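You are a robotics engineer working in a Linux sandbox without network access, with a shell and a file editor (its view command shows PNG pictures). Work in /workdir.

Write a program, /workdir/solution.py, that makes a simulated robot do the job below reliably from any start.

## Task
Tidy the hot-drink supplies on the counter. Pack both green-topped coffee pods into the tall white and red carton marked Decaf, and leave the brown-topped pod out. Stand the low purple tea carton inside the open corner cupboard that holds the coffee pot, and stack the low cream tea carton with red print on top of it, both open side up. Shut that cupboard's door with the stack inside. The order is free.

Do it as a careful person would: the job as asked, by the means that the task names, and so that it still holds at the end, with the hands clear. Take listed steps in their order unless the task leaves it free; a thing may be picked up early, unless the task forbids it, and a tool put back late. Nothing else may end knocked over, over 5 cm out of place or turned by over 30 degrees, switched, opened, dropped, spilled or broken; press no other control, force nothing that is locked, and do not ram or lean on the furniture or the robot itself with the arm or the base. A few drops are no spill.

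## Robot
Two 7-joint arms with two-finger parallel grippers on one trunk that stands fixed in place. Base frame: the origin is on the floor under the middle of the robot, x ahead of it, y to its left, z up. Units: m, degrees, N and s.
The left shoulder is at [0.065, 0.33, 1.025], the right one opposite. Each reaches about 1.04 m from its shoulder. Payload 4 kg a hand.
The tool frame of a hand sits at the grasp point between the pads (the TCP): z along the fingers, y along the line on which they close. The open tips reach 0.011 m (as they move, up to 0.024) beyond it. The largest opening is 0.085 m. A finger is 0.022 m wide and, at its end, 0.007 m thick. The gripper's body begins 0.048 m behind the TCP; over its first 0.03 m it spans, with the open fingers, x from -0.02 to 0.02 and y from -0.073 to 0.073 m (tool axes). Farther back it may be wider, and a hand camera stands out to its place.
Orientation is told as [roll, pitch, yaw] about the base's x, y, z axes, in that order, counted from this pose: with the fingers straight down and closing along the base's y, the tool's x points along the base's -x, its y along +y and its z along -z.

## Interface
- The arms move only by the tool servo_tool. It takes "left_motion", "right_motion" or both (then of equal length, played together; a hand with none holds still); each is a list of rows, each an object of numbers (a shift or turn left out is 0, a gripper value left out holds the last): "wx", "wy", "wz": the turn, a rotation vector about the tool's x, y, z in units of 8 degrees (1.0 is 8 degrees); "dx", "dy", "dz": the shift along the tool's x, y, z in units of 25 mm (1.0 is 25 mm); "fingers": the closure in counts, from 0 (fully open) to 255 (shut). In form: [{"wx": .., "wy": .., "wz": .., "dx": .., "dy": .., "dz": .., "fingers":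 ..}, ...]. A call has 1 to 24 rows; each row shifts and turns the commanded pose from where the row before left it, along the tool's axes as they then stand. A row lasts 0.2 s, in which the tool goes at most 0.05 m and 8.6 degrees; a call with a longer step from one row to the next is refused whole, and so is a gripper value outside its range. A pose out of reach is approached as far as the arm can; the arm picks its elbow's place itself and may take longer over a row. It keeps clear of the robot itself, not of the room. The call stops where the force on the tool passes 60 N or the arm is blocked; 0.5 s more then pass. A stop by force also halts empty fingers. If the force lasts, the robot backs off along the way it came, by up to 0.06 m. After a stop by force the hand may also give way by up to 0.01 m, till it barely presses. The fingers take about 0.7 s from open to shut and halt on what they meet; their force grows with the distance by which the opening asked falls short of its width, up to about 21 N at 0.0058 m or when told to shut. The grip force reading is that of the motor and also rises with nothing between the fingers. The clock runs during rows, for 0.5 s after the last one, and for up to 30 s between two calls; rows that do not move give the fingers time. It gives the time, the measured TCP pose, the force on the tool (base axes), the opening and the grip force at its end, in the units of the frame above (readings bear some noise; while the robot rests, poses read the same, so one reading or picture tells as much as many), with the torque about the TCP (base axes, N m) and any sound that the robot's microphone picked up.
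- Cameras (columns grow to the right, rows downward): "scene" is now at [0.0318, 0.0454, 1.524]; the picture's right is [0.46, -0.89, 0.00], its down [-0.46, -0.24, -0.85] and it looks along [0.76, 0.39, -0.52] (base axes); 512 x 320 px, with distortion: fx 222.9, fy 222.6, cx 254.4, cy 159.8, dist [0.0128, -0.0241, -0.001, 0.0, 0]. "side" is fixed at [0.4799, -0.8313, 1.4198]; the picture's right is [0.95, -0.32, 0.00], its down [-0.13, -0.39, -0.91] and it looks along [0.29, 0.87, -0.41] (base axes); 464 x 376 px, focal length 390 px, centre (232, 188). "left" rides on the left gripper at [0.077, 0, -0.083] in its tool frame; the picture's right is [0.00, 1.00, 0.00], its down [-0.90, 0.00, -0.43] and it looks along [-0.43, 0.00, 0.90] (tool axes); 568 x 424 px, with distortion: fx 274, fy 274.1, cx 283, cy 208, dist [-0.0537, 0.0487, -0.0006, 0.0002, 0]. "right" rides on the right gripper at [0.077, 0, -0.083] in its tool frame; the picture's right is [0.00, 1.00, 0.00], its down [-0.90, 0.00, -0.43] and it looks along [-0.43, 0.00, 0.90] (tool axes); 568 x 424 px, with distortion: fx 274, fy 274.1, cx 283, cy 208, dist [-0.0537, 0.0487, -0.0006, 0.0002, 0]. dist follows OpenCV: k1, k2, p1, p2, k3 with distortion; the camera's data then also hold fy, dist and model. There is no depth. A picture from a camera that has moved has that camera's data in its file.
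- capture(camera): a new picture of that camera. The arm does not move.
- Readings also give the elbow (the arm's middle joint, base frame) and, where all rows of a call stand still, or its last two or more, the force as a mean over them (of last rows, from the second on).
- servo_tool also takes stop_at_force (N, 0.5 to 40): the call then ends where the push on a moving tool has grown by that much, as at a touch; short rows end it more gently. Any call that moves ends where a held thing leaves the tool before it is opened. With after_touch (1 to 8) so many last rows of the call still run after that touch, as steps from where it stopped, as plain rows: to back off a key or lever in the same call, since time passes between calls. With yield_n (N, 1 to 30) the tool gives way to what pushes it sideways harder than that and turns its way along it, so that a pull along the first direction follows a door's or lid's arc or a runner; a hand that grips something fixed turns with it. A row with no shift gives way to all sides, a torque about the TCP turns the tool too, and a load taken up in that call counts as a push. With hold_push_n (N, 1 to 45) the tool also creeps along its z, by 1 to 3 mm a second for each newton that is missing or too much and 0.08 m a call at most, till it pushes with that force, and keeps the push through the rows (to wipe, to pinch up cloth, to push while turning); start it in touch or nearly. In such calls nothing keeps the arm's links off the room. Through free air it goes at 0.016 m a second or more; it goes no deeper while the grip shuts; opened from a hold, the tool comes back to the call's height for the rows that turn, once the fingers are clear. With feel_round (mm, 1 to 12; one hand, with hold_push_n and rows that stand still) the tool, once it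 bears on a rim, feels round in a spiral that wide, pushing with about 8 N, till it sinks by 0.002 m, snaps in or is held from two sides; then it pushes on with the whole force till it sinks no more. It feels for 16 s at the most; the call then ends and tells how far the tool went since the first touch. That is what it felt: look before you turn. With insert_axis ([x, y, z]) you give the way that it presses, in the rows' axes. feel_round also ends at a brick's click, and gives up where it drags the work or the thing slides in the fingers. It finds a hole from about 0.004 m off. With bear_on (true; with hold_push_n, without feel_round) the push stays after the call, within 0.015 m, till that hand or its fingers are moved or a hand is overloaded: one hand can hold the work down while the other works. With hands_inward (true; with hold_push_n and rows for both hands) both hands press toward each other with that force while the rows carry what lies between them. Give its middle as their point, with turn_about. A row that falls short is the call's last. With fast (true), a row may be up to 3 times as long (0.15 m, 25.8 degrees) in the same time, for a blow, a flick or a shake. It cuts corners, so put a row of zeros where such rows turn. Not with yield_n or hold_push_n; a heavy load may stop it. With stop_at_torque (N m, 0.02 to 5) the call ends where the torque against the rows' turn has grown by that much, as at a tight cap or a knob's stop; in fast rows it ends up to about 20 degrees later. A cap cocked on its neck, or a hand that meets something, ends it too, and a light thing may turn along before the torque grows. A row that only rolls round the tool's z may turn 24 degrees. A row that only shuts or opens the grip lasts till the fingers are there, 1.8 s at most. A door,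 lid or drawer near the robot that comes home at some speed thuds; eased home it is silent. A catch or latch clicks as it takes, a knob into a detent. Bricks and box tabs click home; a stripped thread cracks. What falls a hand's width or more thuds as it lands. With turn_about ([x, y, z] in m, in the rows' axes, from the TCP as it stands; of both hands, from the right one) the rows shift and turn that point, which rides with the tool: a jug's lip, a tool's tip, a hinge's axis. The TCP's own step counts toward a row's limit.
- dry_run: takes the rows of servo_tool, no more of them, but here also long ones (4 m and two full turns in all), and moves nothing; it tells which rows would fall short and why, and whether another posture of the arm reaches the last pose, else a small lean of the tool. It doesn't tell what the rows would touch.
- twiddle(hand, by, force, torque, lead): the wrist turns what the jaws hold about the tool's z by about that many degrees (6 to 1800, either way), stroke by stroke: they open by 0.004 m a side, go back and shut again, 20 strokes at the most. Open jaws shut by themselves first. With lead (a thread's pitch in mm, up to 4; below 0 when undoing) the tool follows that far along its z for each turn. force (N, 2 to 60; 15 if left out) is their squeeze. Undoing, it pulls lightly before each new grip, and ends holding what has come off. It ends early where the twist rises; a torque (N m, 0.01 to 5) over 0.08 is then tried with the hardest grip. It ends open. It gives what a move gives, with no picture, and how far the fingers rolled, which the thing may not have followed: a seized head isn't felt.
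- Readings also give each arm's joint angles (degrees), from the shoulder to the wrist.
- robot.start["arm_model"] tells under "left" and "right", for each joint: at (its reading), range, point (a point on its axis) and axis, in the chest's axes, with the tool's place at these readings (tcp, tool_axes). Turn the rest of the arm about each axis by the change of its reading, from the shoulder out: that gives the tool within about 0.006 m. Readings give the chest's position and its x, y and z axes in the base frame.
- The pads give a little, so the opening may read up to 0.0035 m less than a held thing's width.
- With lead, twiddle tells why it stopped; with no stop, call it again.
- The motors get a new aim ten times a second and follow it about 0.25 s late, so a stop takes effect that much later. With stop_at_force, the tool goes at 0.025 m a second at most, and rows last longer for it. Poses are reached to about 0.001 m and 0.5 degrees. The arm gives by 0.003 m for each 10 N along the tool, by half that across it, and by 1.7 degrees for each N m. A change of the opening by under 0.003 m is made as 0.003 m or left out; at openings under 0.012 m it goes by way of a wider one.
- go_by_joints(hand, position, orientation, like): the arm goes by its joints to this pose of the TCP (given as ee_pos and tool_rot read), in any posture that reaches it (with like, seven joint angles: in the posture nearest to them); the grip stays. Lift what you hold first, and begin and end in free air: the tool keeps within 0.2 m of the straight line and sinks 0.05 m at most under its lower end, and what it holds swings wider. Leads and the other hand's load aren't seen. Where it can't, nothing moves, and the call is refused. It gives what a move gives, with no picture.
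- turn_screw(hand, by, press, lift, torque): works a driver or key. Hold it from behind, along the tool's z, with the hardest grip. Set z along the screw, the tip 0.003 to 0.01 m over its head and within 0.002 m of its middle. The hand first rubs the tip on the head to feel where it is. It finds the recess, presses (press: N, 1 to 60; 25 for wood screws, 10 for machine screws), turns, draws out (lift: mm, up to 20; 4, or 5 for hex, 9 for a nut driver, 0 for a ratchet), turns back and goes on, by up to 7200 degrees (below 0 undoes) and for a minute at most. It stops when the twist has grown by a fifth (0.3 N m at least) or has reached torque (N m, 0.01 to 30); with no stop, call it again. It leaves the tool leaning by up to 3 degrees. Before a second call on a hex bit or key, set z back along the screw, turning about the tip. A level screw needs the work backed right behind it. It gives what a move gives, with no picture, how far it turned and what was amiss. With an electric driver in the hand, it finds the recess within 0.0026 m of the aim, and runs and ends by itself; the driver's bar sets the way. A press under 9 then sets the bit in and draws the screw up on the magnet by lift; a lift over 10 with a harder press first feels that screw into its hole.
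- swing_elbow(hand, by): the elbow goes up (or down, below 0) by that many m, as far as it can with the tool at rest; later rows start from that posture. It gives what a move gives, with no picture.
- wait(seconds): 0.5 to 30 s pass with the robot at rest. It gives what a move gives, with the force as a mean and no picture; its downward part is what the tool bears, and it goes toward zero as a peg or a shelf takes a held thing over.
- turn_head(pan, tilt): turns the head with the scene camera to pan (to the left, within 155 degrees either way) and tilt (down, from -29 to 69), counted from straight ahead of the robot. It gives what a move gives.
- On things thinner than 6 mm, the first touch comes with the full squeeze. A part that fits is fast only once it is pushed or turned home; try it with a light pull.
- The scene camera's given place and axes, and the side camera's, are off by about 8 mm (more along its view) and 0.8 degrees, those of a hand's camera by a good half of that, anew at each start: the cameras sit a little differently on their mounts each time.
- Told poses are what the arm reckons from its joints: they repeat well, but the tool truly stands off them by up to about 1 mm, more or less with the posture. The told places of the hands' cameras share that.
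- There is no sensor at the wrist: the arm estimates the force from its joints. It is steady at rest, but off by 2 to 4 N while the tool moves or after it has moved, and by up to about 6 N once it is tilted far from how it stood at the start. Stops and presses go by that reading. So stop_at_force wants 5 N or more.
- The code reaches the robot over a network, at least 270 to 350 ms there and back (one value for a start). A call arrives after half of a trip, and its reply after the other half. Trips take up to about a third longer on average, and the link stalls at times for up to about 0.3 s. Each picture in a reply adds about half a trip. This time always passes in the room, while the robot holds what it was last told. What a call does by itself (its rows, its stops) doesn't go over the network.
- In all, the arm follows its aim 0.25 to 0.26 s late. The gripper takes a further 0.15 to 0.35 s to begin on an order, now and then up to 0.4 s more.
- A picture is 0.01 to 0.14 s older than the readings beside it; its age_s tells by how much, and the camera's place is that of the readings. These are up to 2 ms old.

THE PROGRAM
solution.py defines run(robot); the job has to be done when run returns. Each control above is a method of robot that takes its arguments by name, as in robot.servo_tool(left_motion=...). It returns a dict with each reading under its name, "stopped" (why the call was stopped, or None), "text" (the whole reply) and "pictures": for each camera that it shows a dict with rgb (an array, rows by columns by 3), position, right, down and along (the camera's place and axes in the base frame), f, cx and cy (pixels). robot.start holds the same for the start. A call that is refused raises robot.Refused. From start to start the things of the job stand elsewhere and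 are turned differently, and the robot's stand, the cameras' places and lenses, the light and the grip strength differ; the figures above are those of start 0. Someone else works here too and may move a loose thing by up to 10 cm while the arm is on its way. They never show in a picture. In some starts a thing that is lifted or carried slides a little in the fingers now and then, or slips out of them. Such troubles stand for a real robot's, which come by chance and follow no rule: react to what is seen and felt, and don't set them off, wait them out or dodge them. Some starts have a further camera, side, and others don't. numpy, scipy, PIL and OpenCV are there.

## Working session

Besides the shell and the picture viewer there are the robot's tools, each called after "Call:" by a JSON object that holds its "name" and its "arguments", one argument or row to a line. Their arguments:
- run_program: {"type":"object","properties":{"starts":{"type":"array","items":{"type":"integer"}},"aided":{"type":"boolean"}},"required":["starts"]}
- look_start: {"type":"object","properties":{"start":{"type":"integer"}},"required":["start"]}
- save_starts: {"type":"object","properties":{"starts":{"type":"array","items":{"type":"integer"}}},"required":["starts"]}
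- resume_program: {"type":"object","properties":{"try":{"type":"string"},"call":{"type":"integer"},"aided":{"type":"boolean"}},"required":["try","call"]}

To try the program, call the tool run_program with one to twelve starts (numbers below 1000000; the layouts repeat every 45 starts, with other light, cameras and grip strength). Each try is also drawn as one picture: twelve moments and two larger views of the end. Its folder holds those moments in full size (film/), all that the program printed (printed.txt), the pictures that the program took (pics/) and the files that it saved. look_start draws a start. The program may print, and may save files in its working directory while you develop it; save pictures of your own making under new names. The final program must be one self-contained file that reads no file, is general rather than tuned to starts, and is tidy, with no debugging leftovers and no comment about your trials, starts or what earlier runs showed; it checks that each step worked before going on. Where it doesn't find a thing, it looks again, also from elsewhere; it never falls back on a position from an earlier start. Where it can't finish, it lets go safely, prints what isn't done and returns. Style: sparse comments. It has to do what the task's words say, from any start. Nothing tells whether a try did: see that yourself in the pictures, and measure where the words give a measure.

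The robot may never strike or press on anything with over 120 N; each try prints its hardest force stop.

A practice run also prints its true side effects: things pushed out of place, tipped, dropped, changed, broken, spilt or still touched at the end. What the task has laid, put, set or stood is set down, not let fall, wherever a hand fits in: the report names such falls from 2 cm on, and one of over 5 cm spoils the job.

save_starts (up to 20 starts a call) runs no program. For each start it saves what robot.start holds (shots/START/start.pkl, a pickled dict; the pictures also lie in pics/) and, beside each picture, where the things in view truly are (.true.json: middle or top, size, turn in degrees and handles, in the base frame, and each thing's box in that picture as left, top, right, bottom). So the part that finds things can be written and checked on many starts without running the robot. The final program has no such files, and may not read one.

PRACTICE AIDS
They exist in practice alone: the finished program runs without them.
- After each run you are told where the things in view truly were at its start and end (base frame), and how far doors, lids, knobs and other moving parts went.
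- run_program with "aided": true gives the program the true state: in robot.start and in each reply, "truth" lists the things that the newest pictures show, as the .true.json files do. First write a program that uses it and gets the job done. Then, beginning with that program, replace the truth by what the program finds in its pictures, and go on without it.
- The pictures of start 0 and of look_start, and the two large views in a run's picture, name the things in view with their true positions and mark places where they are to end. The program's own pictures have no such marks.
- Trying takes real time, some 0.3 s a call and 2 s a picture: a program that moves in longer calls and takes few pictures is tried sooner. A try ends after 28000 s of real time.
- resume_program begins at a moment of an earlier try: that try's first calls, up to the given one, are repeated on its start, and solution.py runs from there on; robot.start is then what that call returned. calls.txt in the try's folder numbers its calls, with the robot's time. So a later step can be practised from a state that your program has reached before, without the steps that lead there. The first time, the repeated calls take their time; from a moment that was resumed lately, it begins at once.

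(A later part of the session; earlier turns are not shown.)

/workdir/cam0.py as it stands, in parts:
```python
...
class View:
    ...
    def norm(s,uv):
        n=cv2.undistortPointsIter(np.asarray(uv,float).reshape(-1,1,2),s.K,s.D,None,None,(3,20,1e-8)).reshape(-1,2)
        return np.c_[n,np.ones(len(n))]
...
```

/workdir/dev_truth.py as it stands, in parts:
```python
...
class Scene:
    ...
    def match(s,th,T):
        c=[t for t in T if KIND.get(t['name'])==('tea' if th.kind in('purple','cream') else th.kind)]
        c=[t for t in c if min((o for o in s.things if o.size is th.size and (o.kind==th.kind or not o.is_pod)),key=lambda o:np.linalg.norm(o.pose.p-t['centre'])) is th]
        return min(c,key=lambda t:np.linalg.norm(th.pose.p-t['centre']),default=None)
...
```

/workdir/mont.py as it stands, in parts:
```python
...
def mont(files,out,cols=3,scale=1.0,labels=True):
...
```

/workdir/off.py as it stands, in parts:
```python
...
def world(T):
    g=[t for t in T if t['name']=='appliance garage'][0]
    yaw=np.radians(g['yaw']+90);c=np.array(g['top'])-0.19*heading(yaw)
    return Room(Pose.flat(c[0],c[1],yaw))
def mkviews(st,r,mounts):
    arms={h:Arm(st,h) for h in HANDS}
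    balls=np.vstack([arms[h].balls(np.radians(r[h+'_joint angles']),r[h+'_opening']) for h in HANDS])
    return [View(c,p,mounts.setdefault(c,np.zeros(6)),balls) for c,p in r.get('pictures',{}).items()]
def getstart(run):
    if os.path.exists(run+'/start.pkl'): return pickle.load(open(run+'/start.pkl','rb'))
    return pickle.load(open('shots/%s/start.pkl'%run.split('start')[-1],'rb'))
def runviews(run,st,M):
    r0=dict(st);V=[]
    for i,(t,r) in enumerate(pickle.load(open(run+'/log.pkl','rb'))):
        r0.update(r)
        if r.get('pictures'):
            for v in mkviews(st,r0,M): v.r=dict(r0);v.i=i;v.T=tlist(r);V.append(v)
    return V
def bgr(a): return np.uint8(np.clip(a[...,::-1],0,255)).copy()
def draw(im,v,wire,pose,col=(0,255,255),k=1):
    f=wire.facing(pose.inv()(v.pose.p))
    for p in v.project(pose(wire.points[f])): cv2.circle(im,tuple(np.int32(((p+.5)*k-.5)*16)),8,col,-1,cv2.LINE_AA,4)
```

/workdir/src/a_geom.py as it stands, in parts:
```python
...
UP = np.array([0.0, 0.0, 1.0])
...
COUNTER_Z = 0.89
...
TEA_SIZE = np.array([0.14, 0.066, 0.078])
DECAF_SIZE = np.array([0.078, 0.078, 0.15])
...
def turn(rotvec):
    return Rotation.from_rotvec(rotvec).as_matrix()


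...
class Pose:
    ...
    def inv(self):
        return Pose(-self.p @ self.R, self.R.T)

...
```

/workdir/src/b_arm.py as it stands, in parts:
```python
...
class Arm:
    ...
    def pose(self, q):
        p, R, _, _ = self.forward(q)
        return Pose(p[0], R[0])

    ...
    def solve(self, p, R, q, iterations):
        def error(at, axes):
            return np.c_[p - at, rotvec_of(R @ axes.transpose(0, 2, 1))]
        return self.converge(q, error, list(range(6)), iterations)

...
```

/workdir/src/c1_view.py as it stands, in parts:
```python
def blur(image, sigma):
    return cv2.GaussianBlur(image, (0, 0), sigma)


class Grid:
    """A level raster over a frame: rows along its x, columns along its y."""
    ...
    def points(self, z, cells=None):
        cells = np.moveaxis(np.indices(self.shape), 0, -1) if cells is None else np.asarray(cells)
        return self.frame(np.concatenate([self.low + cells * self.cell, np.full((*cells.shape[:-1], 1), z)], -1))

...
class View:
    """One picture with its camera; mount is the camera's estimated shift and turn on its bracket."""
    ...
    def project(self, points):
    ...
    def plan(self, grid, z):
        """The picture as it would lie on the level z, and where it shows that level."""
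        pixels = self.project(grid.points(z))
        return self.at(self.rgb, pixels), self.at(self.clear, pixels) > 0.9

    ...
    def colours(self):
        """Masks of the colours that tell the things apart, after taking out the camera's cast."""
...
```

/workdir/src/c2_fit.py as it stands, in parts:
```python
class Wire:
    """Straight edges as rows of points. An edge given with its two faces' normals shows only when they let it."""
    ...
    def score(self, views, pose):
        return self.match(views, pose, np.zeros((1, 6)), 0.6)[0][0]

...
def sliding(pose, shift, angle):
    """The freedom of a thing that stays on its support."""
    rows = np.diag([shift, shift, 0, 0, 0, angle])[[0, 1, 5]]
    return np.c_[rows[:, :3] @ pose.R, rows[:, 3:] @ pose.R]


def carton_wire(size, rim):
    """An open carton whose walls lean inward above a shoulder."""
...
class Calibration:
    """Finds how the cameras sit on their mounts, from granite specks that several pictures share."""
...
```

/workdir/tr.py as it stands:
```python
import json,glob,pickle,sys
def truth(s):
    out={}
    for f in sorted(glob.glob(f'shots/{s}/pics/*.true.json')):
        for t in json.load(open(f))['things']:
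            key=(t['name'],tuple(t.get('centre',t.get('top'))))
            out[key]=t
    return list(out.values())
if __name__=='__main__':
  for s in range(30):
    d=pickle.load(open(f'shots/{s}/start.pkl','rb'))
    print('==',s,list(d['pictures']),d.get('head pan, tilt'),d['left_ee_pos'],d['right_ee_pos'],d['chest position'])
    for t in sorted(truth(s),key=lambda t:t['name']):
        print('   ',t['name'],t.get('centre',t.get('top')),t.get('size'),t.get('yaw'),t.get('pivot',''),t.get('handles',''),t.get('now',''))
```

```bash
cd /workdir; cat src/g_job.py dev_truth.py dev_run.py
```

```text
class Job:
    def __init__(self, robot):
        self.body = Body(robot)
        self.scene = Scene(self.body)
        self.planner = Planner(self.body, self.scene)
        self.held = None
        self.packed = 0

    # Moving and looking

    def travel(self, hand, way, space, path, by_joints):
        """Leads the hand along the path if the arm can trail after it, else goes joint by joint."""
        body, trace = self.body, space.arm.trace(path, 0.022, 0.09)
        end, least, strain = space.track(path[:1], [trace])
        wanted = min(0.02, space.room(path).min() - 0.004)
        if not by_joints and least[0] > wanted and strain[0] < 1 and self.planner.works_from(hand, way, end[0]):
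            stopped = body.follow(hand, trace)
            print("      servo", len(trace), np.degrees(abs(body.posture(hand) - end[0]).max()).round(), stopped)
        else:
            for q in space.corners(path):
                stopped = body.swing(hand, q)
                print("      joints", np.degrees(abs(body.posture(hand) - q).max()).round(), stopped)
                if stopped or abs(body.posture(hand) - q).max() > 0.25:
                    break
        if stopped and "nothing moved" not in stopped:
            raise Failed(f"the {hand} arm was stopped: {stopped}")
        return self.planner.works_from(hand, way, body.posture(hand))

    def glide(self, hand, goal, step=0.015):
        stopped = self.body.glide(hand, goal, step)
        if stopped:
            raise Failed(f"the {hand} hand was stopped: {stopped}")

    def reach(self, hand, ways):
        """Takes the empty hand to the start of the first way that it can get to."""
        space, tries = self.planner.space(hand, self.body.opening(hand), actual=True), 0
        for way, margin in itertools.product(ways[:4], (0.03, 0.02, 0.012)):
            path = space.route(self.body.posture(hand), way.first, margin)
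            if path is not None:
                if self.travel(hand, way, space, path, tries % 2):
                    return way
                tries += 1
        raise Failed(f"no free way for the {hand} arm")

    def park(self, hand):
        """Tells whether the arm had to move."""
        planner = self.planner
        if not planner.parkings[hand] or abs(self.body.posture(hand) - planner.rests[hand]).max() < 0.05:
            return False
        self.reach(hand, planner.parkings[hand])
        planner.rests[hand] = self.body.posture(hand)
        return True

    def use(self, hand):
        return self.park(other_hand(hand))

    def view(self, target, facing, hands=HANDS, distance=0.4, pitch=35):
        """A picture of the target, taken as nearly from the given direction as an arm can."""
        options = [(ways[0].cost, hand, ways) for hand in hands
                   for ways in [self.planner.viewpoints(hand, target, facing, distance, np.radians(pitch))] if ways]
        for _, hand, ways in sorted(options, key=lambda option: option[0]):
            try:
                self.use(hand)
                self.reach(hand, ways)
            except Failed as failure:
                print(failure)
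                continue
            return [self.scene.look(hand)]
        return []

    def survey(self, wide=False):
        worktop = self.scene.room.worktop
        stations = [(0.25, -0.1, -30), (0.25, -0.3, -45), (0.25, -0.52, -30), (0.25, -0.12, 40), (0.25, -0.35, 25), (0.25, -0.55, 10)]
        if wide:
            stations += [(0.35, -0.45, 0), (0.1, -0.3, 0), (0.3, 0.05, 10), (0.0, 0.3, 45)]
        return [view for x, y, swerve in stations
                for view in self.view(worktop((x, y, COUNTER_Z)), worktop.yaw + np.radians(swerve))]

    def view_cupboard(self):
        cupboard = self.scene.room.cupboard
        return [view for swerve, x in ((25, 0.03), (-5, 0.0))
                for view in self.view(cupboard((x, -0.04, 0.99)), cupboard.yaw + np.radians(swerve), pitch=15)]

    # Handling

    def pick(self, hand, thing, way):
        """Takes hold of the thing and lifts it; gives up without a touch if it is no longer where it was."""
        body, scene, grip = self.body, self.scene, way.aim
        planned, hold = thing.pose, thing.pose.inv() * grip.tool
        body.set_jaws(hand, grip.jaws)
        self.reach(hand, [way])
        scene.follow_up([scene.look(hand)], thing)
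        shift, twist = planned.gap(thing.pose)
        if shift > 0.015 or twist > 0.15:
            return False
        _, above, tool, lifted = pick_poses(thing.pose * hold)
        self.glide(hand, above)
        if not self.touch(hand, tool, 10) is None:
            self.glide(hand, above)
            raise Failed(f"the fingers met something on their way to the {thing.name}")
        scene.follow_up([scene.look(hand)], thing)
        if (thing.pose * hold).gap(tool)[0] > 0.008:
            self.glide(hand, above)
            return False
        width = body.set_jaws(hand, 0)
        if not grip.widths[0] < width < grip.widths[1]:
            body.set_jaws(hand, grip.jaws)
            self.glide(hand, above)
            raise Failed(f"the jaws did not close properly on the {thing.name}")
        self.held = Hold(hand, thing, hold.inv(), grip)
        self.glide(hand, lifted, 0.01)
        return True

    def touch(self, hand, goal, force, step=0.005):
        """Goes toward the goal until something is in the way; tells how far short of it that was."""
        if self.body.glide(hand, goal, step, stop_at_force=force) is None:
            return None
        return self.body.pose(hand).gap(goal)[0]

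    def check_hold(self, views=None):
        """Updates where the held thing sits between the fingers."""
        hand, thing, grip = self.held.hand, self.held.thing, self.held.grip
        views = views or [self.scene.look(hand)]
        tool = self.body.pose(hand)
        thing.pose = tool * self.held.seat
        if self.body.opening(hand) < grip.widths[0] or not self.scene.confirm_held(thing, views, tool):
            raise Failed(f"the {thing.name} is not in the hand")
        self.held.seat = tool.inv() * thing.pose
        return views

    def bring(self, goal):
        """Carries the held thing to the goal's stand-off."""
        hand, thing = self.held.hand, self.held.thing
        tries = 0
        for way in self.planner.places(hand, thing, self.body.pose(hand), goal, self.body.posture(hand))[:5]:
            thing.pose = self.body.pose(hand) * self.held.seat
            space, path = self.planner.carry(hand, thing, self.body.pose(hand), self.body.posture(hand), way.first)
            if path is not None:
                if self.travel(hand, way, space, path, tries % 2):
                    return way
                tries += 1
        raise Failed(f"no way to carry the {thing.name}")

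    def place(self, goal):
        hand, thing, body = self.held.hand, self.held.thing, self.body
        self.check_hold()
        for _ in range(4):
            way = self.bring(goal)
            before = goal.frame
            views = self.check_hold()
            if goal.support:
                self.scene.follow_up(views + self.glance(goal, way), goal.support)
            spot = goal.frame * before.inv() * way.aim
            shift, twist = way.poses[2].gap(spot * self.held.seat.inv())
            if shift < 0.015 and twist < 0.15:
                break
        else:
            raise Failed(f"the {thing.name} could not be lined up")
        self.glide(hand, goal.poses(spot * self.held.seat.inv())[1], 0.012)
        self.check_hold()
        stand_off, above, tool, clear = goal.poses(spot * self.held.seat.inv())
        self.glide(hand, above)
        self.lower(goal, tool)
        thing.pose = body.pose(hand) * self.held.seat
        body.set_jaws(hand, min(FULL_OPENING, max(self.held.grip.jaws, body.opening(hand) + 0.01) if goal.rests else goal.jaws))
        self.held = None
        self.glide(hand, clear)
        if goal.stand_off > 0.1:
            self.glide(hand, Pose(np.r_[stand_off.p[:2], clear.p[2]], clear.R))

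    def glance(self, goal, way):
        """Turns the hand aside for a picture past the carton that it holds."""
        if not isinstance(goal, OnPurple):
            return []
        hand, thing = self.held.hand, self.held.thing
        tool = self.body.pose(hand)
        space = self.planner.space(hand, FULL_OPENING, [thing], thing.balls(tool))
        for angle in np.radians((-28, 28)):
            aside = spun(tool, tool.p, angle)
            if space.track(self.body.posture(hand)[None], [[aside]])[1][0] > 0.01:
                self.glide(hand, aside)
                views = [self.scene.look(hand)]
                self.glide(hand, tool)
                return views
        return []

    def lower(self, goal, tool):
        hand, name = self.held.hand, self.held.thing.name
        beyond = 0.008 if goal.rests else 0
        for force in (5, 8):
            short = self.touch(hand, tool.shifted(-beyond * UP), force, 0.004)
            print("   lower", force, short)
            if short is None or short < beyond + 0.005:
                return
        self.glide(hand, tool.shifted(0.04 * UP))
        raise Failed(f"the {name} met something before it was down")

    def let_go(self):
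        """Sets down whatever is still held, on the nearest free piece of worktop."""
        if self.held is None:
            return
        hand, thing, grip = self.held.hand, self.held.thing, self.held.grip
        if self.body.opening(hand) >= grip.widths[0]:
            thing.pose = self.body.pose(hand) * self.held.seat
            spots = self.planner.free_spots(thing, (0.1, 0.17, 0.24), np.arange(-0.56, 0.1, 0.08), np.radians(np.arange(0, 180, 30)))
            spots = sorted(((spot, cost + np.linalg.norm(spot.p - thing.pose.p)) for spot, cost in spots), key=lambda s: s[1])
            try:
                return self.place(OnWorktop(self.scene, spots[:60]))
            except Failed as failure:
                print(failure)
            tool = self.body.pose(hand)
            if self.held and self.body.opening(hand) >= grip.widths[0]:
                self.touch(hand, Pose(np.r_[tool.p[:2], COUNTER_Z + 0.025], tool.R), 6)
        self.held = None
        self.body.set_jaws(hand, FULL_OPENING)

    # The job

    def left_to_do(self):
        """The things that are not yet where they belong, each with its goal if that is ready."""
        scene = self.scene
        todo = [(pod, IntoDecaf(scene)) for pod in scene.things if pod.kind == "green"]
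        purple, cream = scene.find("purple"), scene.find("cream")
        if not scene.on_shelf(purple):
            return todo + [(purple, OnShelf(scene, self.planner.stack_headings())), (cream, None)]
        return todo if scene.stacked(cream, purple) else todo + [(cream, OnPurple(scene))]

    def next_move(self, todo):
        planner = self.planner
        for thing, goal in todo:
            plan = goal and planner.transfer(thing, planner.firm_grips, goal)
            if plan:
                return thing, goal, plan
        for thing, goal in todo:
            stations = planner.stations(thing, goal or OnShelf(self.scene, [0]))
            plan = stations and planner.transfer(thing, planner.any_grips, OnWorktop(self.scene, stations))
            if plan:
                return thing, OnWorktop(self.scene, stations), plan
        raise Failed("nothing that is left can be gripped")

    def move(self, thing, goal, plan):
        hand, way = plan
        print("move", thing.name, type(goal).__name__, hand, round(np.degrees(np.arcsin(-way.aim.tool.R[2, 2]))), way.aim.jaws)
        if self.use(hand) or not self.pick(hand, thing, way):
            return
        self.place(goal)
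        if goal.rests:
            self.scene.follow_up([self.scene.look(hand)], thing)
        else:
            self.scene.things.remove(thing)
            self.packed += 1

    def tidy(self):
        self.scene.locate_room()
        self.planner.choose_rests()
        views = self.view_cupboard()
        self.scene.take_stock(views + self.survey())
        for _ in range(24):
            todo = self.left_to_do()
            if not todo:
                break
            try:
                self.move(*self.next_move(todo))
            except Failed as failure:
                print(failure)
                self.let_go()
                self.scene.take_stock(self.survey() + self.view_cupboard())
        self.shut_door()
        for hand in HANDS:
            self.park(hand)

    def shut_door(self):
        body, room = self.body, self.scene.room
        for _ in range(4):
            hand, way = self.planner.door_stroke()
            self.use(hand)
            body.set_jaws(hand, 0)
            self.reach(hand, [way])
            stroke = way.aim
            print("door", hand, stroke.__dict__)
            self.glide(hand, stroke.pose(room, stroke.start, 0.012), 0.008)
            ease = np.radians(7)
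            angles = np.arange(stroke.start, max(stroke.end, ease), -np.radians(1.5))
            stopped = body.follow(hand, [stroke.pose(room, angle) for angle in angles])
            print("   ", stopped, body.force(hand), body.readings["text"][-300:])
            if stroke.end > 0:
                room.door_angle = stroke.end
                self.glide(hand, stroke.pose(room, stroke.end, 0.05))
                continue
            short = self.touch(hand, stroke.pose(room, 0, -0.02), 12, 0.003)
            print("   ", short, body.force(hand), body.readings["text"][-300:])
            room.door_angle = 0
            self.glide(hand, stroke.pose(room, 0, 0.06))
            return


def run(robot):
    Job(robot).tidy()
import pickle
np.set_printoptions(precision=4,suppress=True,linewidth=200)
LOG=[];TR={}
_call=Body.call
def tlist(r):
    T=r.get('truth') or []
    return T['things'] if isinstance(T,dict) else T
def call(self,control,**a):
    r=_call(self,control,**a);LOG.append((control,{k:v for k,v in r.items()}|{'args':a}));return r
Body.call=call
KIND={'decaf coffee pod':'green','dark roast coffee pod':'brown','coffee pod box':'decaf','tea box':'tea'}
class Scene:
    def __init__(s,body):
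        s.body=body;s.things=[];s.known=False;s.T0=tlist(body.robot.start)
    def locate_room(s):
        g=[t for t in s.T0 if t['name']=='appliance garage'][0]
        yaw=np.radians(g['yaw']+90);c=np.array(g['top'])-0.19*heading(yaw)
        s.room=Room(Pose.flat(c[0],c[1],yaw))
    def unseen(s): return [] if s.known else [block(s.room.worktop,(0,0.6),(-0.73,0.1),(0.8,1.05))]
    def find(s,k): return next((t for t in s.things if t.kind==k),None)
    def look(s,cam): return tlist(s.body.call('capture',camera=cam))
    def upd(s,th,t):
        yaw=th.pose.yaw if th.is_pod else th.pose.yaw+wrap(np.radians(t['yaw'])-th.pose.yaw,np.pi)
        new=Pose(t['centre'],turn(UP*yaw));g=th.pose.gap(new)
        if g[0]>0.003 or g[1]>0.03 or t['tilt']>2: print('   t=%.0f'%s.body.readings['t'],th.name,'off by',new.p-th.pose.p,'%.1f'%np.degrees(g[1]),'tilt',t['tilt'])
        th.pose=new
    def match(s,th,T):
        c=[t for t in T if KIND.get(t['name'])==('tea' if th.kind in('purple','cream') else th.kind)]
        c=[t for t in c if min((o for o in s.things if o.size is th.size and (o.kind==th.kind or not o.is_pod)),key=lambda o:np.linalg.norm(o.pose.p-t['centre'])) is th]
        return min(c,key=lambda t:np.linalg.norm(th.pose.p-t['centre']),default=None)
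    def take_stock(s,views):
        if s.known: return s.follow_up(views,None)
        U={}
        for T in views:
            for t in T:
                if t['name'] in KIND: U[t['name'],tuple(np.round(t['centre'],2))]=t
        teas=sorted([t for t in U.values() if t['name']=='tea box'],key=lambda t:-s.room.worktop.inv()(t['centre'])[0])
        for t in U.values():
            k=KIND[t['name']];k=k if k!='tea' else 'purple' if t is teas[0] else 'cream'
            s.things.append(Thing(k,Pose(t['centre'],turn(UP*np.radians(t['yaw'])))))
        print([(t.kind,t.pose.p) for t in s.things]);s.known=True
    def follow_up(s,views,thing):
        for T in views:
            for th in s.things:
                t=s.match(th,T)
                if t: s.upd(th,t)
                elif th is thing: print('   not in view',th.name)
    def confirm_held(s,th,views,tool):
        t=s.match(th,views[-1])
        if t is None: print('   held not in truth');return True
        s.upd(th,t);return np.linalg.norm(th.pose.p-tool.p)<0.1
    def on_shelf(s,t): return s.room.cupboard.inv()(t.pose.p)[0]>0.07 and abs(t.pose.p[2]-0.949)<0.01
    def stacked(s,a,b): return np.linalg.norm(a.pose.p-b.pose.p-0.078*UP)<0.02
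_run=run
def run(robot):
    try: _run(robot)
    finally: pickle.dump(LOG,open('log.pkl','wb'))
```

```bash
cd /workdir; cat off.py t9.py lg.py mont.py; cat fe3.py; ls runs
```

```text
import pickle,sys,time,glob,os
os.environ['OMP_NUM_THREADS']=os.environ['OPENBLAS_NUM_THREADS']='1'
for f in sorted(glob.glob('src/[a-d]*.py')): exec(open(f).read())
from tr import truth
from mont import mont
np.set_printoptions(precision=3,suppress=True,linewidth=200)
def tlist(r):
    T=r.get('truth') or []
    return T['things'] if isinstance(T,dict) else T
def world(T):
    g=[t for t in T if t['name']=='appliance garage'][0]
    yaw=np.radians(g['yaw']+90);c=np.array(g['top'])-0.19*heading(yaw)
    return Room(Pose.flat(c[0],c[1],yaw))
def mkviews(st,r,mounts):
    arms={h:Arm(st,h) for h in HANDS}
    balls=np.vstack([arms[h].balls(np.radians(r[h+'_joint angles']),r[h+'_opening']) for h in HANDS])
    return [View(c,p,mounts.setdefault(c,np.zeros(6)),balls) for c,p in r.get('pictures',{}).items()]
def getstart(run):
    if os.path.exists(run+'/start.pkl'): return pickle.load(open(run+'/start.pkl','rb'))
    return pickle.load(open('shots/%s/start.pkl'%run.split('start')[-1],'rb'))
def runviews(run,st,M):
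    r0=dict(st);V=[]
    for i,(t,r) in enumerate(pickle.load(open(run+'/log.pkl','rb'))):
        r0.update(r)
        if r.get('pictures'):
            for v in mkviews(st,r0,M): v.r=dict(r0);v.i=i;v.T=tlist(r);V.append(v)
    return V
def bgr(a): return np.uint8(np.clip(a[...,::-1],0,255)).copy()
def draw(im,v,wire,pose,col=(0,255,255),k=1):
    f=wire.facing(pose.inv()(v.pose.p))
    for p in v.project(pose(wire.points[f])): cv2.circle(im,tuple(np.int32(((p+.5)*k-.5)*16)),8,col,-1,cv2.LINE_AA,4)
from off import *
for run in ('runs/015_start0','runs/015_start5','runs/015_start24'):
    st=getstart(run);s=int(run.split('start')[-1]);R=world(truth(s));C=Calibration();t0=time.time()
    V0=mkviews(st,st,C.mounts);V=runviews(run,st,C.mounts)[:8]
    V1=[v for v in V0 if v.camera!='side']
    c=guess_cupboard(V1);e=lambda c:(np.r_[(R.cupboard.inv()*c).p[:2]*1000,np.degrees((R.cupboard.inv()*c).yaw)]).round(1)
    c,sc=fit_cupboard(V1,c,0.03);print(run,'coarse',e(c),'%.2f %.1fs'%(sc,time.time()-t0))
    for v in V0+V: C.add(v,Room(c))
    C.solve();print('  pairs',len(C.pairs),'%.1fs'%(time.time()-t0),{k:np.r_[m[:3]*1000,np.degrees(m[3:])].round(1) for k,m in C.mounts.items()})
    c,sc=fit_cupboard([v for v in V0+V if v.camera in HANDS],c,0.02);print('  fine',e(c),'%.2f %.1fs'%(sc,time.time()-t0))
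    if s==5: mont([bgr(v.rgb) for v in V],'v/m.png',4,0.7)
import pickle,sys,numpy as np
np.set_printoptions(precision=3,suppress=True,linewidth=220)
L=pickle.load(open(sys.argv[1]+'/log.pkl','rb'));a,b=map(int,sys.argv[2:4])
for i,(c,r) in list(enumerate(L))[a:b]:
    A=r['args'];h=A.get('hand') or A.get('camera') or ('left' if 'left_motion' in A else 'right')
    s=f"{i} {c[:5]} {h} t={r.get('t',0):.0f}"
    if c!='capture' and h+'_ee_pos' in r: s+=f" {r[h+'_ee_pos']} F{r[h+'_force']} op{r[h+'_opening']} {(r['stopped'] or '')[:70]}"
    if 'like' in A: s+=' dq%.0f'%abs(np.array(A['like'])-r[h+'_joint angles']).max()
    if len(sys.argv)>4:
        T=r.get('truth') or [];T=T['things'] if isinstance(T,dict) else T
        s+=' '+str([(t['centre'],t.get('yaw'),t.get('tilt')) for t in T if sys.argv[4] in t['name']])
    print(s)
import sys,cv2,numpy as np
def mont(files,out,cols=3,scale=1.0,labels=True):
    ims=[cv2.imread(f) if isinstance(f,str) else f for f in files]
    ims=[cv2.resize(i,None,fx=scale,fy=scale,interpolation=cv2.INTER_CUBIC if scale>1 else cv2.INTER_AREA) for i in ims]
    h=max(i.shape[0] for i in ims);w=max(i.shape[1] for i in ims)
    rows=(len(ims)+cols-1)//cols
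    M=np.zeros((rows*h,cols*w,3),np.uint8)
    for k,i in enumerate(ims):
        if labels and isinstance(files[k],str):
            cv2.putText(i,files[k][-32:],(2,12),0,0.4,(0,255,255),1)
        M[k//cols*h:k//cols*h+i.shape[0],k%cols*w:k%cols*w+i.shape[1]]=i
    cv2.imwrite(out,M)
if __name__=='__main__':
    mont(sys.argv[4:],sys.argv[1],int(sys.argv[2]),float(sys.argv[3]))
from fe2 import *
for s in map(int,sys.argv[1:]):
    t0=time.time();b,sc,P=setup(s);sc.things=[]
    while sc.room.door_angle>0:
        h,w=P.door_stroke();st=w.aim
        rt=P.space(h,0).route(b.posture(h),w.first,0.012)
        print(s,h,'%.2f'%w.cost,np.degrees([st.end,st.pitch,st.roll,*st.slants]).round(),'%.2f'%st.height,np.degrees(w.first).round(),np.degrees(w.last).round(),rt and len(rt),'%.1fs'%(time.time()-t0))
        sc.room.door_angle=st.end;b.readings[h+'_joint angles']=np.degrees(w.last)
002_start1
005_start0
006_start0
007_start0
008_start0
009_start0
010_start0
011_start0
012_start0
013_start0
014_start0
015_start0
015_start24
015_start5
016_start24
017_start24
```

View /workdir/start0/pics/000_scene.png

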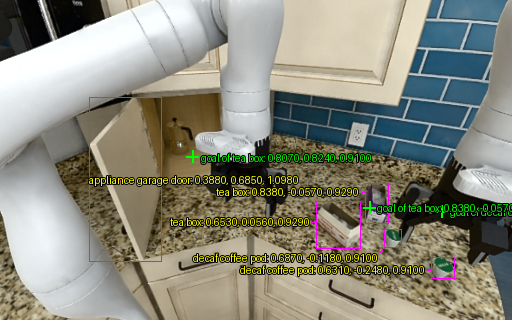

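```bash
cd /workdir; cat > t10.py <<'E'
from off import *
run=sys.argv[1];st=getstart(run);V=runviews(run,st,{})
a,b=map(int,sys.argv[2:4])
print(len(V),[v.i for v in V[a:b]])
mont([bgr(v.rgb) for v in V[a:b]],'v/m.png',3,float(sys.argv[4]) if len(sys.argv)>4 else 1)
E
python3 t10.py runs/015_start0 2 8
```

```text
42 [10, 12, 20, 22, 24, 26]
```

View /workdir/v/m.png

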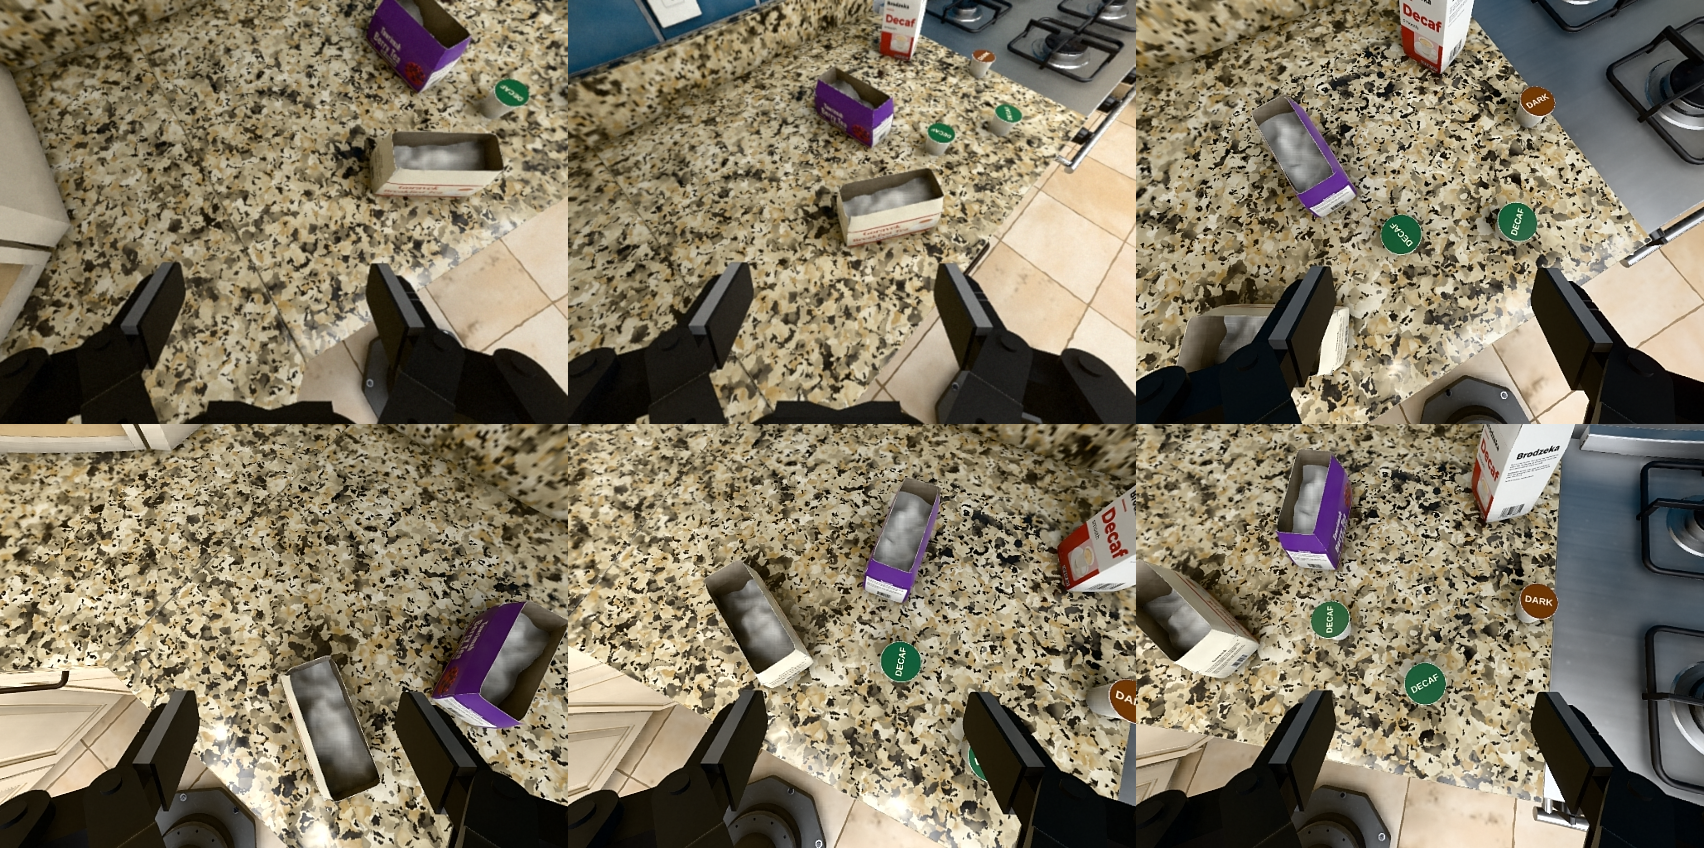

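```bash
cd /workdir; cat >> off.py <<'E'
def prep(run,n=8):
    st=getstart(run);C=Calibration()
    V0=mkviews(st,st,C.mounts);V=runviews(run,st,C.mounts)
    R=world(truth(int(run.split('start')[-1])))
    for v in V0+V[:n]: C.add(v,R)
    C.solve()
    return st,R,V0,V
def tpose(t): return Pose(t['centre'],turn(UP*np.radians(t['yaw'])))
E
cat > t11.py <<'E'
from off import *
W={'tea box':carton_wire(TEA_SIZE,(0.95,0.82)),'coffee pod box':carton_wire(DECAF_SIZE,(0.84,0.82))}
ims=[]
for run in ('runs/015_start0','runs/015_start5','runs/015_start24'):
    st,R,V0,V=prep(run)
    U={(t['name'],tuple(t['centre'])):t for v in V[2:8] for t in v.T if t['name'] in W}
    for t in U.values():
        w=W[t['name']];P=tpose(t);t0=time.time()
        F,sc=w.fit(V[2:8],P,sliding(P,0.006,0.08))
        print(run,t['name'],t['size'],(P.inv()*F).p*1000,'%.1f'%np.degrees((P.inv()*F).yaw),'%.2f %.2f'%(sc,w.score(V[2:8],P)),'%.1fs'%(time.time()-t0),np.array([w.score([v],F) for v in V[2:8]]))
        if run.endswith('t0'):
          for v in V[2:8]:
            c=v.project(P.p)
            if 40<c[0]<528 and 20<c[1]<380:
                im=cv2.resize(bgr(v.rgb),None,fx=3,fy=3,interpolation=cv2.INTER_CUBIC);draw(im,v,w,F,k=3)
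                ims.append(cv2.getRectSubPix(im,(420,420),tuple(map(float,c*3))))
mont(ims[:12],'v/m.png',4)
E
python3 t11.py
```

```text
runs/015_start0 coffee pod box [0.078, 0.078, 0.15] [ 0.513 -0.213  0.   ] -0.8 0.36 0.33 0.2s [0.    0.281 0.338 0.    0.329 0.355]
runs/015_start0 tea box [0.14, 0.066, 0.078] [-2.364  1.771  0.   ] -0.1 0.18 0.13 0.2s [0.212 0.207 0.129 0.211 0.134 0.122]
runs/015_start0 tea box [0.14, 0.066, 0.078] [-2.284  1.668  0.   ] 1.1 0.20 0.16 0.1s [0.236 0.225 0.091 0.235 0.147 0.119]
runs/015_start5 coffee pod box [0.078, 0.078, 0.15] [2.572 0.138 0.   ] 1.0 0.36 0.29 0.1s [0.    0.252 0.397 0.    0.318 0.325]
runs/015_start5 tea box [0.14, 0.066, 0.078] [-1.366  4.662  0.   ] 0.2 0.25 0.11 0.1s [0.18  0.218 0.267 0.268 0.214 0.261]
runs/015_start5 tea box [0.14, 0.066, 0.078] [-2.452 -3.954  0.   ] -0.4 0.21 0.12 0.0s [0.068 0.316 0.    0.17  0.238 0.   ]
runs/015_start24 coffee pod box [0.078, 0.078, 0.15] [-1.002  1.065  0.   ] -0.3 0.33 0.30 0.2s [0.213 0.26  0.331 0.349 0.343 0.273]
runs/015_start24 tea box [0.14, 0.066, 0.078] [0.812 5.411 0.   ] 0.5 0.25 0.13 0.0s [0.175 0.284 0.102 0.235 0.269 0.185]
runs/015_start24 tea box [0.14, 0.066, 0.078] [-1.553  1.053  0.   ] -0.4 0.22 0.20 0.1s [0.223 0.226 0.178 0.182 0.194 0.191]
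```

View /workdir/v/m.png

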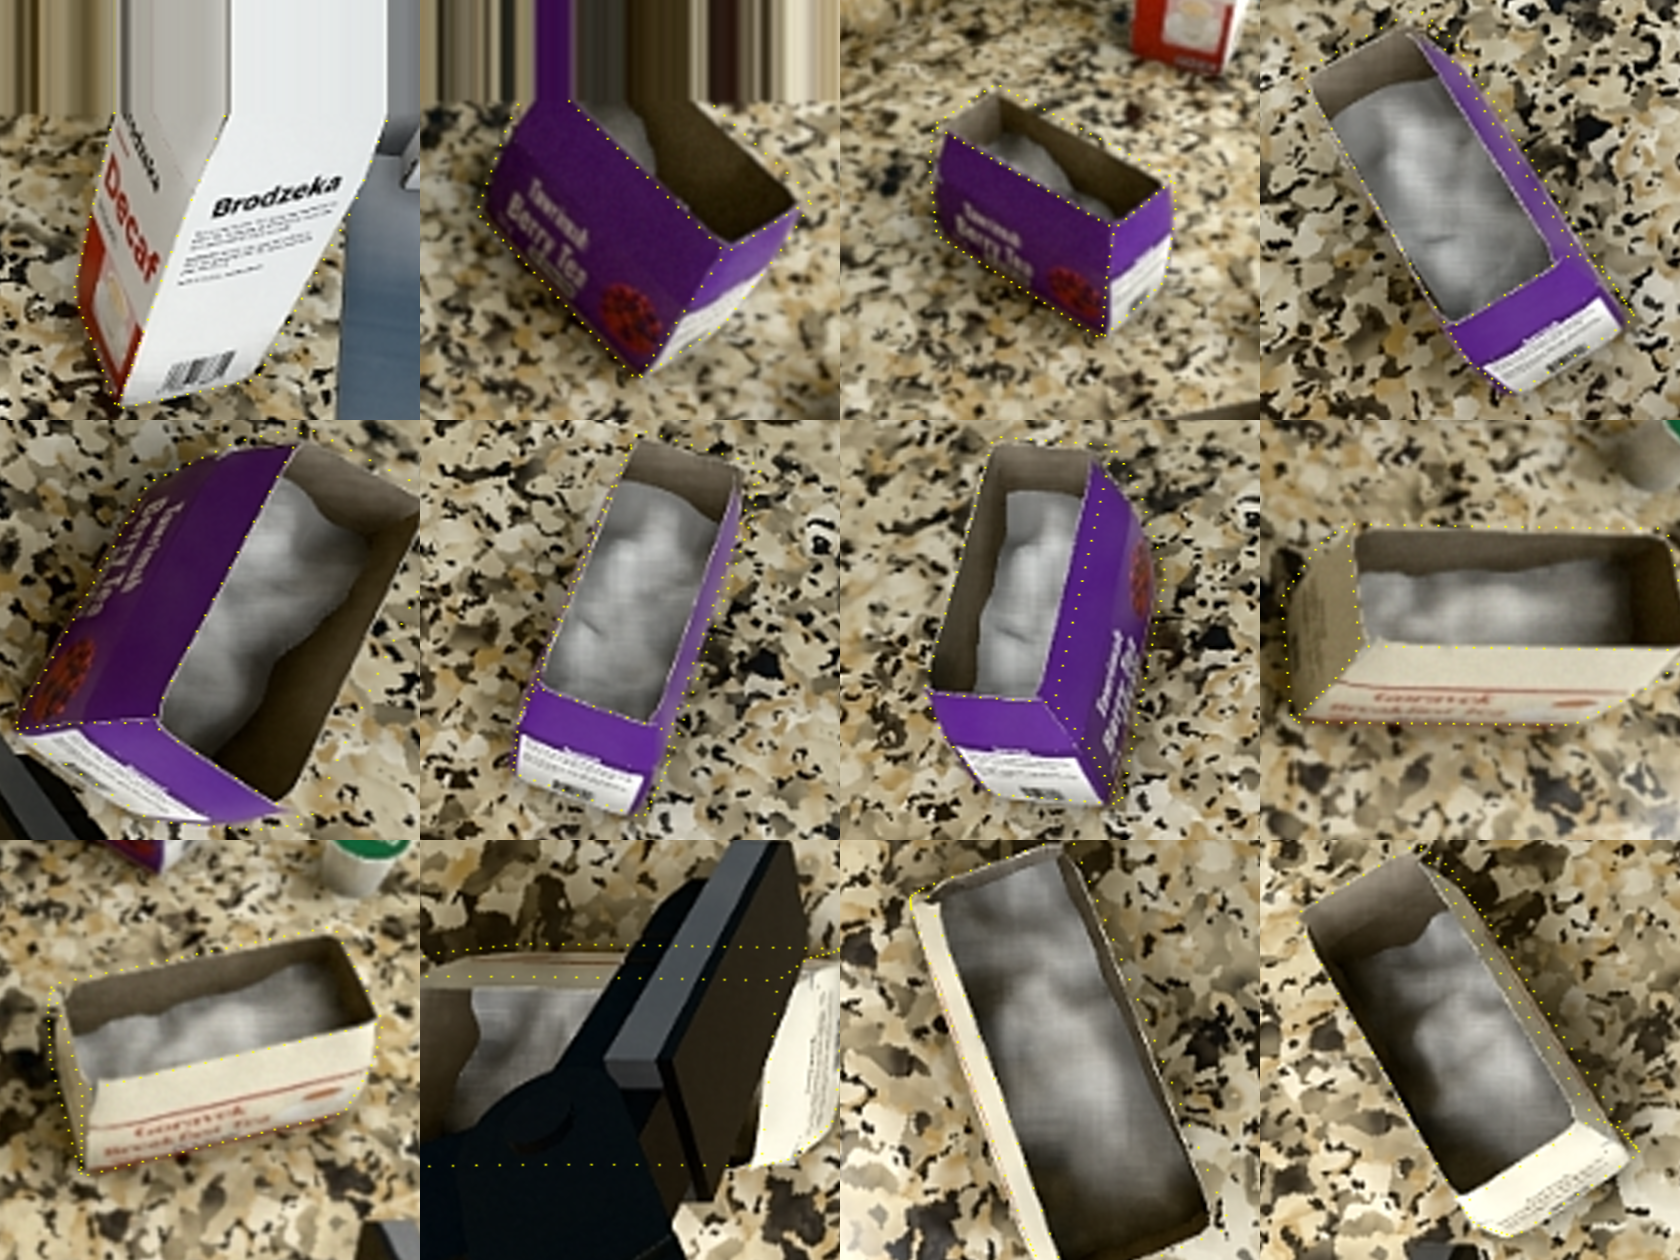

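```bash
cd /workdir; cat > t12.py <<'E'
from off import *
def wire2(a):
    # a: 3 rings x (x+,x-,y+,y-,z)
    rings=[np.array([(r[0],r[2],r[4]),(-r[1],r[2],r[4]),(-r[1],-r[3],r[4]),(r[0],-r[3],r[4])]) for r in a.reshape(3,5)]
    normals = [np.cross(np.roll(low, -1, 0) - low, high - low) for low, high in zip(rings, rings[1:])]
    edges = []
    for k in range(4):
        after = (k + 1) % 4
        edges += [(rings[0][k], rings[0][after], -UP, normals[0][k], True),
                  (rings[1][k], rings[1][after], normals[0][k], normals[1][k], False),
                  (rings[2][k], rings[2][after], normals[1][k], UP, True)]
        edges += [(rings[i][k], rings[i + 1][k], normals[i][k], normals[i][k - 1], True) for i in (0, 1)]
    return Wire(edges, 0.007)
for run in ('runs/015_start0','runs/015_start5','runs/015_start24'):
    st,R,V0,V=prep(run)
    U={(t['name'],tuple(t['centre'])):t for v in V[2:8] for t in v.T if t['name'] in('tea box','coffee pod box')}
    for t in U.values():
        P=tpose(t);S=np.array(t['size'])/2
        vs=[v for v in V if any(u['name']==t['name'] and u['centre']==t['centre'] for u in v.T) and v.r[v.camera+'_opening']>0.07][:12]
        rim=(0.93,0.78) if S[0]>0.05 else (.84,.82)
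        a=np.array([[S[0]*.97]*2+[S[1]*.95]*2+[-S[2]],[S[0]*.96]*2+[S[1]*.93]*2+[S[2]*.34],[S[0]*rim[0]]*2+[S[1]*rim[1]]*2+[S[2]]]).ravel()
        for sg,ds in ((1.5,(-4,-2,-1,1,2,4)),(1.5,(-1,1)),(0.6,(-2,-1,-.5,.5,1,2)),(0.6,(-.5,.5))):
            f=lambda a:wire2(a).match(vs,P,np.zeros((1,6)),sg)[0][0]
            for k in range(15):
                if k==4: continue
                c=[a]+[a+np.eye(15)[k]*d*1e-3 for d in ds];a=max(c,key=f)
        print(run[-7:],t['name'][:3],t['yaw'],len(vs),'%.2f'%f(a),(a*1000).round(1))
E
python3 t12.py
```

```text
_start0 cof 25.0 12 0.41 [ 35.8  37.3  38.6  35.  -75.   38.4  35.9  37.3  38.8  23.5  34.3  32.3  31.   32.5  78. ]
_start0 tea -175.0 12 0.32 [ 67.9  67.4  25.4  27.9 -39.   66.2  66.7  31.2  28.2  10.3  62.6  58.1  21.7  24.7  38.5]
_start0 tea -121.0 12 0.36 [ 67.4  69.4  30.4  29.8 -39.   66.2  66.2  31.7  29.2   8.8  62.1  61.1  25.2  24.7  39.5]
_start5 cof -31.0 12 0.41 [ 32.3  36.8  36.6  37.  -75.   38.9  39.9  38.3  38.8  24.   33.3  29.8  30.5  32.5  75. ]
_start5 tea -76.0 12 0.36 [ 67.9  68.4  29.8  26.8 -39.   67.2  67.2  30.2  30.7   8.3  62.1  64.1  22.7  22.7  39.5]
_start5 tea -145.0 12 0.35 [ 67.9  68.4  29.4  32.8 -39.   69.7  67.7  32.2  25.2  13.8  62.6  58.1  23.2  26.2  40. ]
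start24 cof -173.0 12 0.37 [ 36.8  35.3  37.   37.  -75.   36.4  37.9  41.8  38.8  28.   30.8  32.3  32.5  31.   75. ]
start24 tea -86.0 12 0.37 [ 69.4  67.4  27.8  26.4 -39.   67.7  67.7  29.7  27.2   8.3  65.1  62.1  23.2  21.7  39. ]
start24 tea -142.0 12 0.37 [ 67.9  65.9  31.9  30.4 -39.   70.7  68.7  32.2  25.7   9.3  62.6  67.1  25.7  23.7  40.5]
```

```bash
cd /workdir; cat > t13.py <<'E'
exec(open('t12.py').read().split('for run in')[0])
I={'purple':[],'cream':[],'decaf':[]}
for run in ('runs/015_start0','runs/015_start5','runs/015_start24'):
    st,R,V0,V=prep(run)
    U={(t['name'],tuple(t['centre'])):t for v in V[2:8] for t in v.T if t['name'] in('tea box','coffee pod box')}
    for t in U.values():
        P=tpose(t)
        vs=[v for v in V if any(u['name']==t['name'] and u['centre']==t['centre'] for u in v.T) and v.r[v.camera+'_opening']>0.07][:10]
        pts=P(np.random.default_rng(0).uniform(-.5,.5,(300,3))*t['size'])
        pur=np.mean([v.at(v.colours['purple'],v.project(pts)).mean() for v in vs])
        k='decaf' if t['name'][0]=='c' else 'purple' if pur>0.08 else 'cream'
        print(k,'%.2f'%pur,t['yaw']);I[k].append([P,vs])
        for v in vs: v.edges
    for v in V: v.rgb=v.r=None;v.__dict__.pop('colours',None)
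for k,ins in I.items():
    a=np.array([[36.2]*2+[36.8]*2+[-75],[38]*2+[38.7]*2+[25],[32.2]*2+[31.7]*2+[75.5]] if k=='decaf' else [[68,68,29.3,29.3,-39],[67.3,67.3,29.7,29.7,9],[62.3,62.3,23.8,23.8,39.3]]).ravel()*1e-3
    for it in range(3):
        w=wire2(a);Ps=[w.fit(vs,P,sliding(P,0.002,0.02),(1.5,0.6))[0] for P,vs in ins]
        def f(a):
            w=wire2(a);return np.mean([w.score(vs,P) for P,(_,vs) in zip(Ps,ins)])
        for j in range(15):
            if j==4: continue
            a=max([a]+[a+np.eye(15)[j]*d*1e-3 for d in (-2,-1,-.5,.5,1,2)],key=f)
        print(k,'%.3f'%f(a),(a*1000).round(1),[((P.inv()*F).p[:2]*1000).round(1) for (P,_),F in zip(ins,Ps)])
E
python3 t13.py
```

```text
decaf 0.00 25.0
purple 0.36 -175.0
cream 0.00 -121.0
decaf 0.00 -31.0
purple 0.42 -76.0
cream 0.00 -145.0
decaf 0.00 -173.0
purple 0.41 -86.0
cream 0.00 -142.0
purple 0.319 [ 68.5  68.   28.8  28.3 -39.   66.8  67.3  30.2  27.7  10.   62.8  62.8  22.8  23.3  38.8] [array([ 0.6, -1.5]), array([-0.6,  0.9]), array([0.4, 1.6])]
purple 0.328 [ 68.5  68.   26.8  28.3 -39.   67.3  67.8  30.7  28.2   8.   63.3  62.8  22.8  23.3  38.8] [array([ 0. , -1.2]), array([-0.7,  1. ]), array([0.8, 1.8])]
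purple 0.330 [ 68.5  68.   26.3  28.3 -39.   67.3  67.8  30.2  28.2   8.   63.3  62.8  22.8  23.3  38.8] [array([-0.2, -1.2]), array([-0.7,  0.9]), array([0.8, 1.8])]
cream 0.337 [ 68.   70.   30.3  31.3 -39.   67.8  67.3  30.7  31.7  11.   62.3  61.8  24.3  24.8  40.3] [array([-0. ,  0.7]), array([ 0. , -0.9]), array([0.1, 1.9])]
cream 0.352 [ 67.5  68.   30.3  31.8 -39.   67.3  68.3  30.7  31.7  11.   62.3  61.8  24.3  24.8  40.3] [array([0.1, 0.2]), array([ 0.1, -0.8]), array([0.2, 1.3])]
cream 0.353 [ 67.5  68.5  30.3  31.8 -39.   67.3  68.3  30.7  31.7  11.   62.3  61.8  24.3  24.8  40.3] [array([0.1, 0.2]), array([ 0.1, -0.8]), array([0.3, 1.4])]
decaf 0.386 [ 36.7  36.7  36.8  36.8 -75.   37.5  37.5  38.7  38.7  25.5  31.2  31.7  31.2  31.7  75.5] [array([-0.9,  1.5]), array([ 1.5, -0.2]), array([-0.3,  0.3])]
decaf 0.392 [ 36.7  36.7  36.8  36.8 -75.   37.5  37.5  38.7  38.7  26.   31.2  31.7  30.7  32.2  76. ] [array([-0.8,  1.4]), array([ 1.1, -0.2]), array([-0.1,  0.4])]
decaf 0.395 [ 36.7  36.7  36.8  36.8 -75.   37.   37.5  38.7  38.7  26.   31.2  31.7  30.7  32.2  76. ] [array([-0.9,  1.6]), array([ 0.5, -0.2]), array([0. , 0.4])]
```

```bash
cd /workdir; cat > t14.py <<'E'
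from off import *
run=sys.argv[1]
st,R,V0,V=prep(run);V=V[:8]
grid=Grid(R.worktop,(-0.3,0.62),(-0.76,0.5),0.003)
fine=Grid(R.worktop,(-0.3-0.00075,0.62),(-0.76-0.00075,0.5),0.0015)
def grain(v):
    im,sh=v.plan(fine,COUNTER_Z)
    g=cv2.resize(np.log(im.mean(2)+20)[:2*grid.shape[0],:2*grid.shape[1]],grid.shape[::-1],interpolation=cv2.INTER_AREA)
    sh=sh[::2,::2][:grid.shape[0],:grid.shape[1]]
    w=np.float32(sh);b=(blur(g*w,0.8)/(blur(w,0.8)+1e-3)-blur(g*w,2.5)/(blur(w,2.5)+1e-3))*w
    return b/(np.sqrt(blur(b*b,2))+0.02),sh
t0=time.time()
G=[grain(v) for v in V]
B=[]
for i,(a,sa) in enumerate(G):
    best=np.zeros(grid.shape,np.float32)
    for j,(b,sb) in enumerate(G):
        if np.linalg.norm(V[i].pose.p-V[j].pose.p)>0.08:
            w=np.float32(sa&sb)
            best=np.maximum(best,blur(a*b*w,3)/np.sqrt((blur(a*a*w,3)+0.1)*(blur(b*b*w,3)+0.1)))
    B.append(best*sa)
print(time.time()-t0,[v.pose.p for v in V])
ims=[cv2.cvtColor(np.uint8(255*np.clip(b,0,1)),cv2.COLOR_GRAY2BGR) for b in B]
for im,(a,sh) in zip(ims,G): im[~sh]=(60,0,0)
for z in (0.01,0.03,0.06,0.12):
    pts=grid.points(COUNTER_Z+z);H=[]
    for v,b in zip(V,B):
        e=v.pose.p;g=e+(pts-e)*(e[2]-COUNTER_Z)/(e[2]-COUNTER_Z-z)
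        c=(R.worktop.inv()(g)[...,:2]-grid.low)/grid.cell
        H.append(View.at(b,c[...,::-1]))
    H=np.sort(H,0)
    ims.append(cv2.cvtColor(np.uint8(255*np.clip(H[-1],0,1)),cv2.COLOR_GRAY2BGR))
mont([i[::-1,::-1] for i in ims],'v/m.png',4)
E
python3 t14.py runs/015_start0
```

```text
0.554182767868042 [array([0.581, 0.311, 1.233]), array([0.485, 0.478, 1.281]), array([0.618, 0.307, 1.262]), array([0.553, 0.234, 1.263]), array([ 0.624, -0.108,  1.251]), array([0.636, 0.103, 1.251]), array([ 0.615, -0.09 ,  1.25 ]), array([ 0.603, -0.247,  1.25 ])]
```

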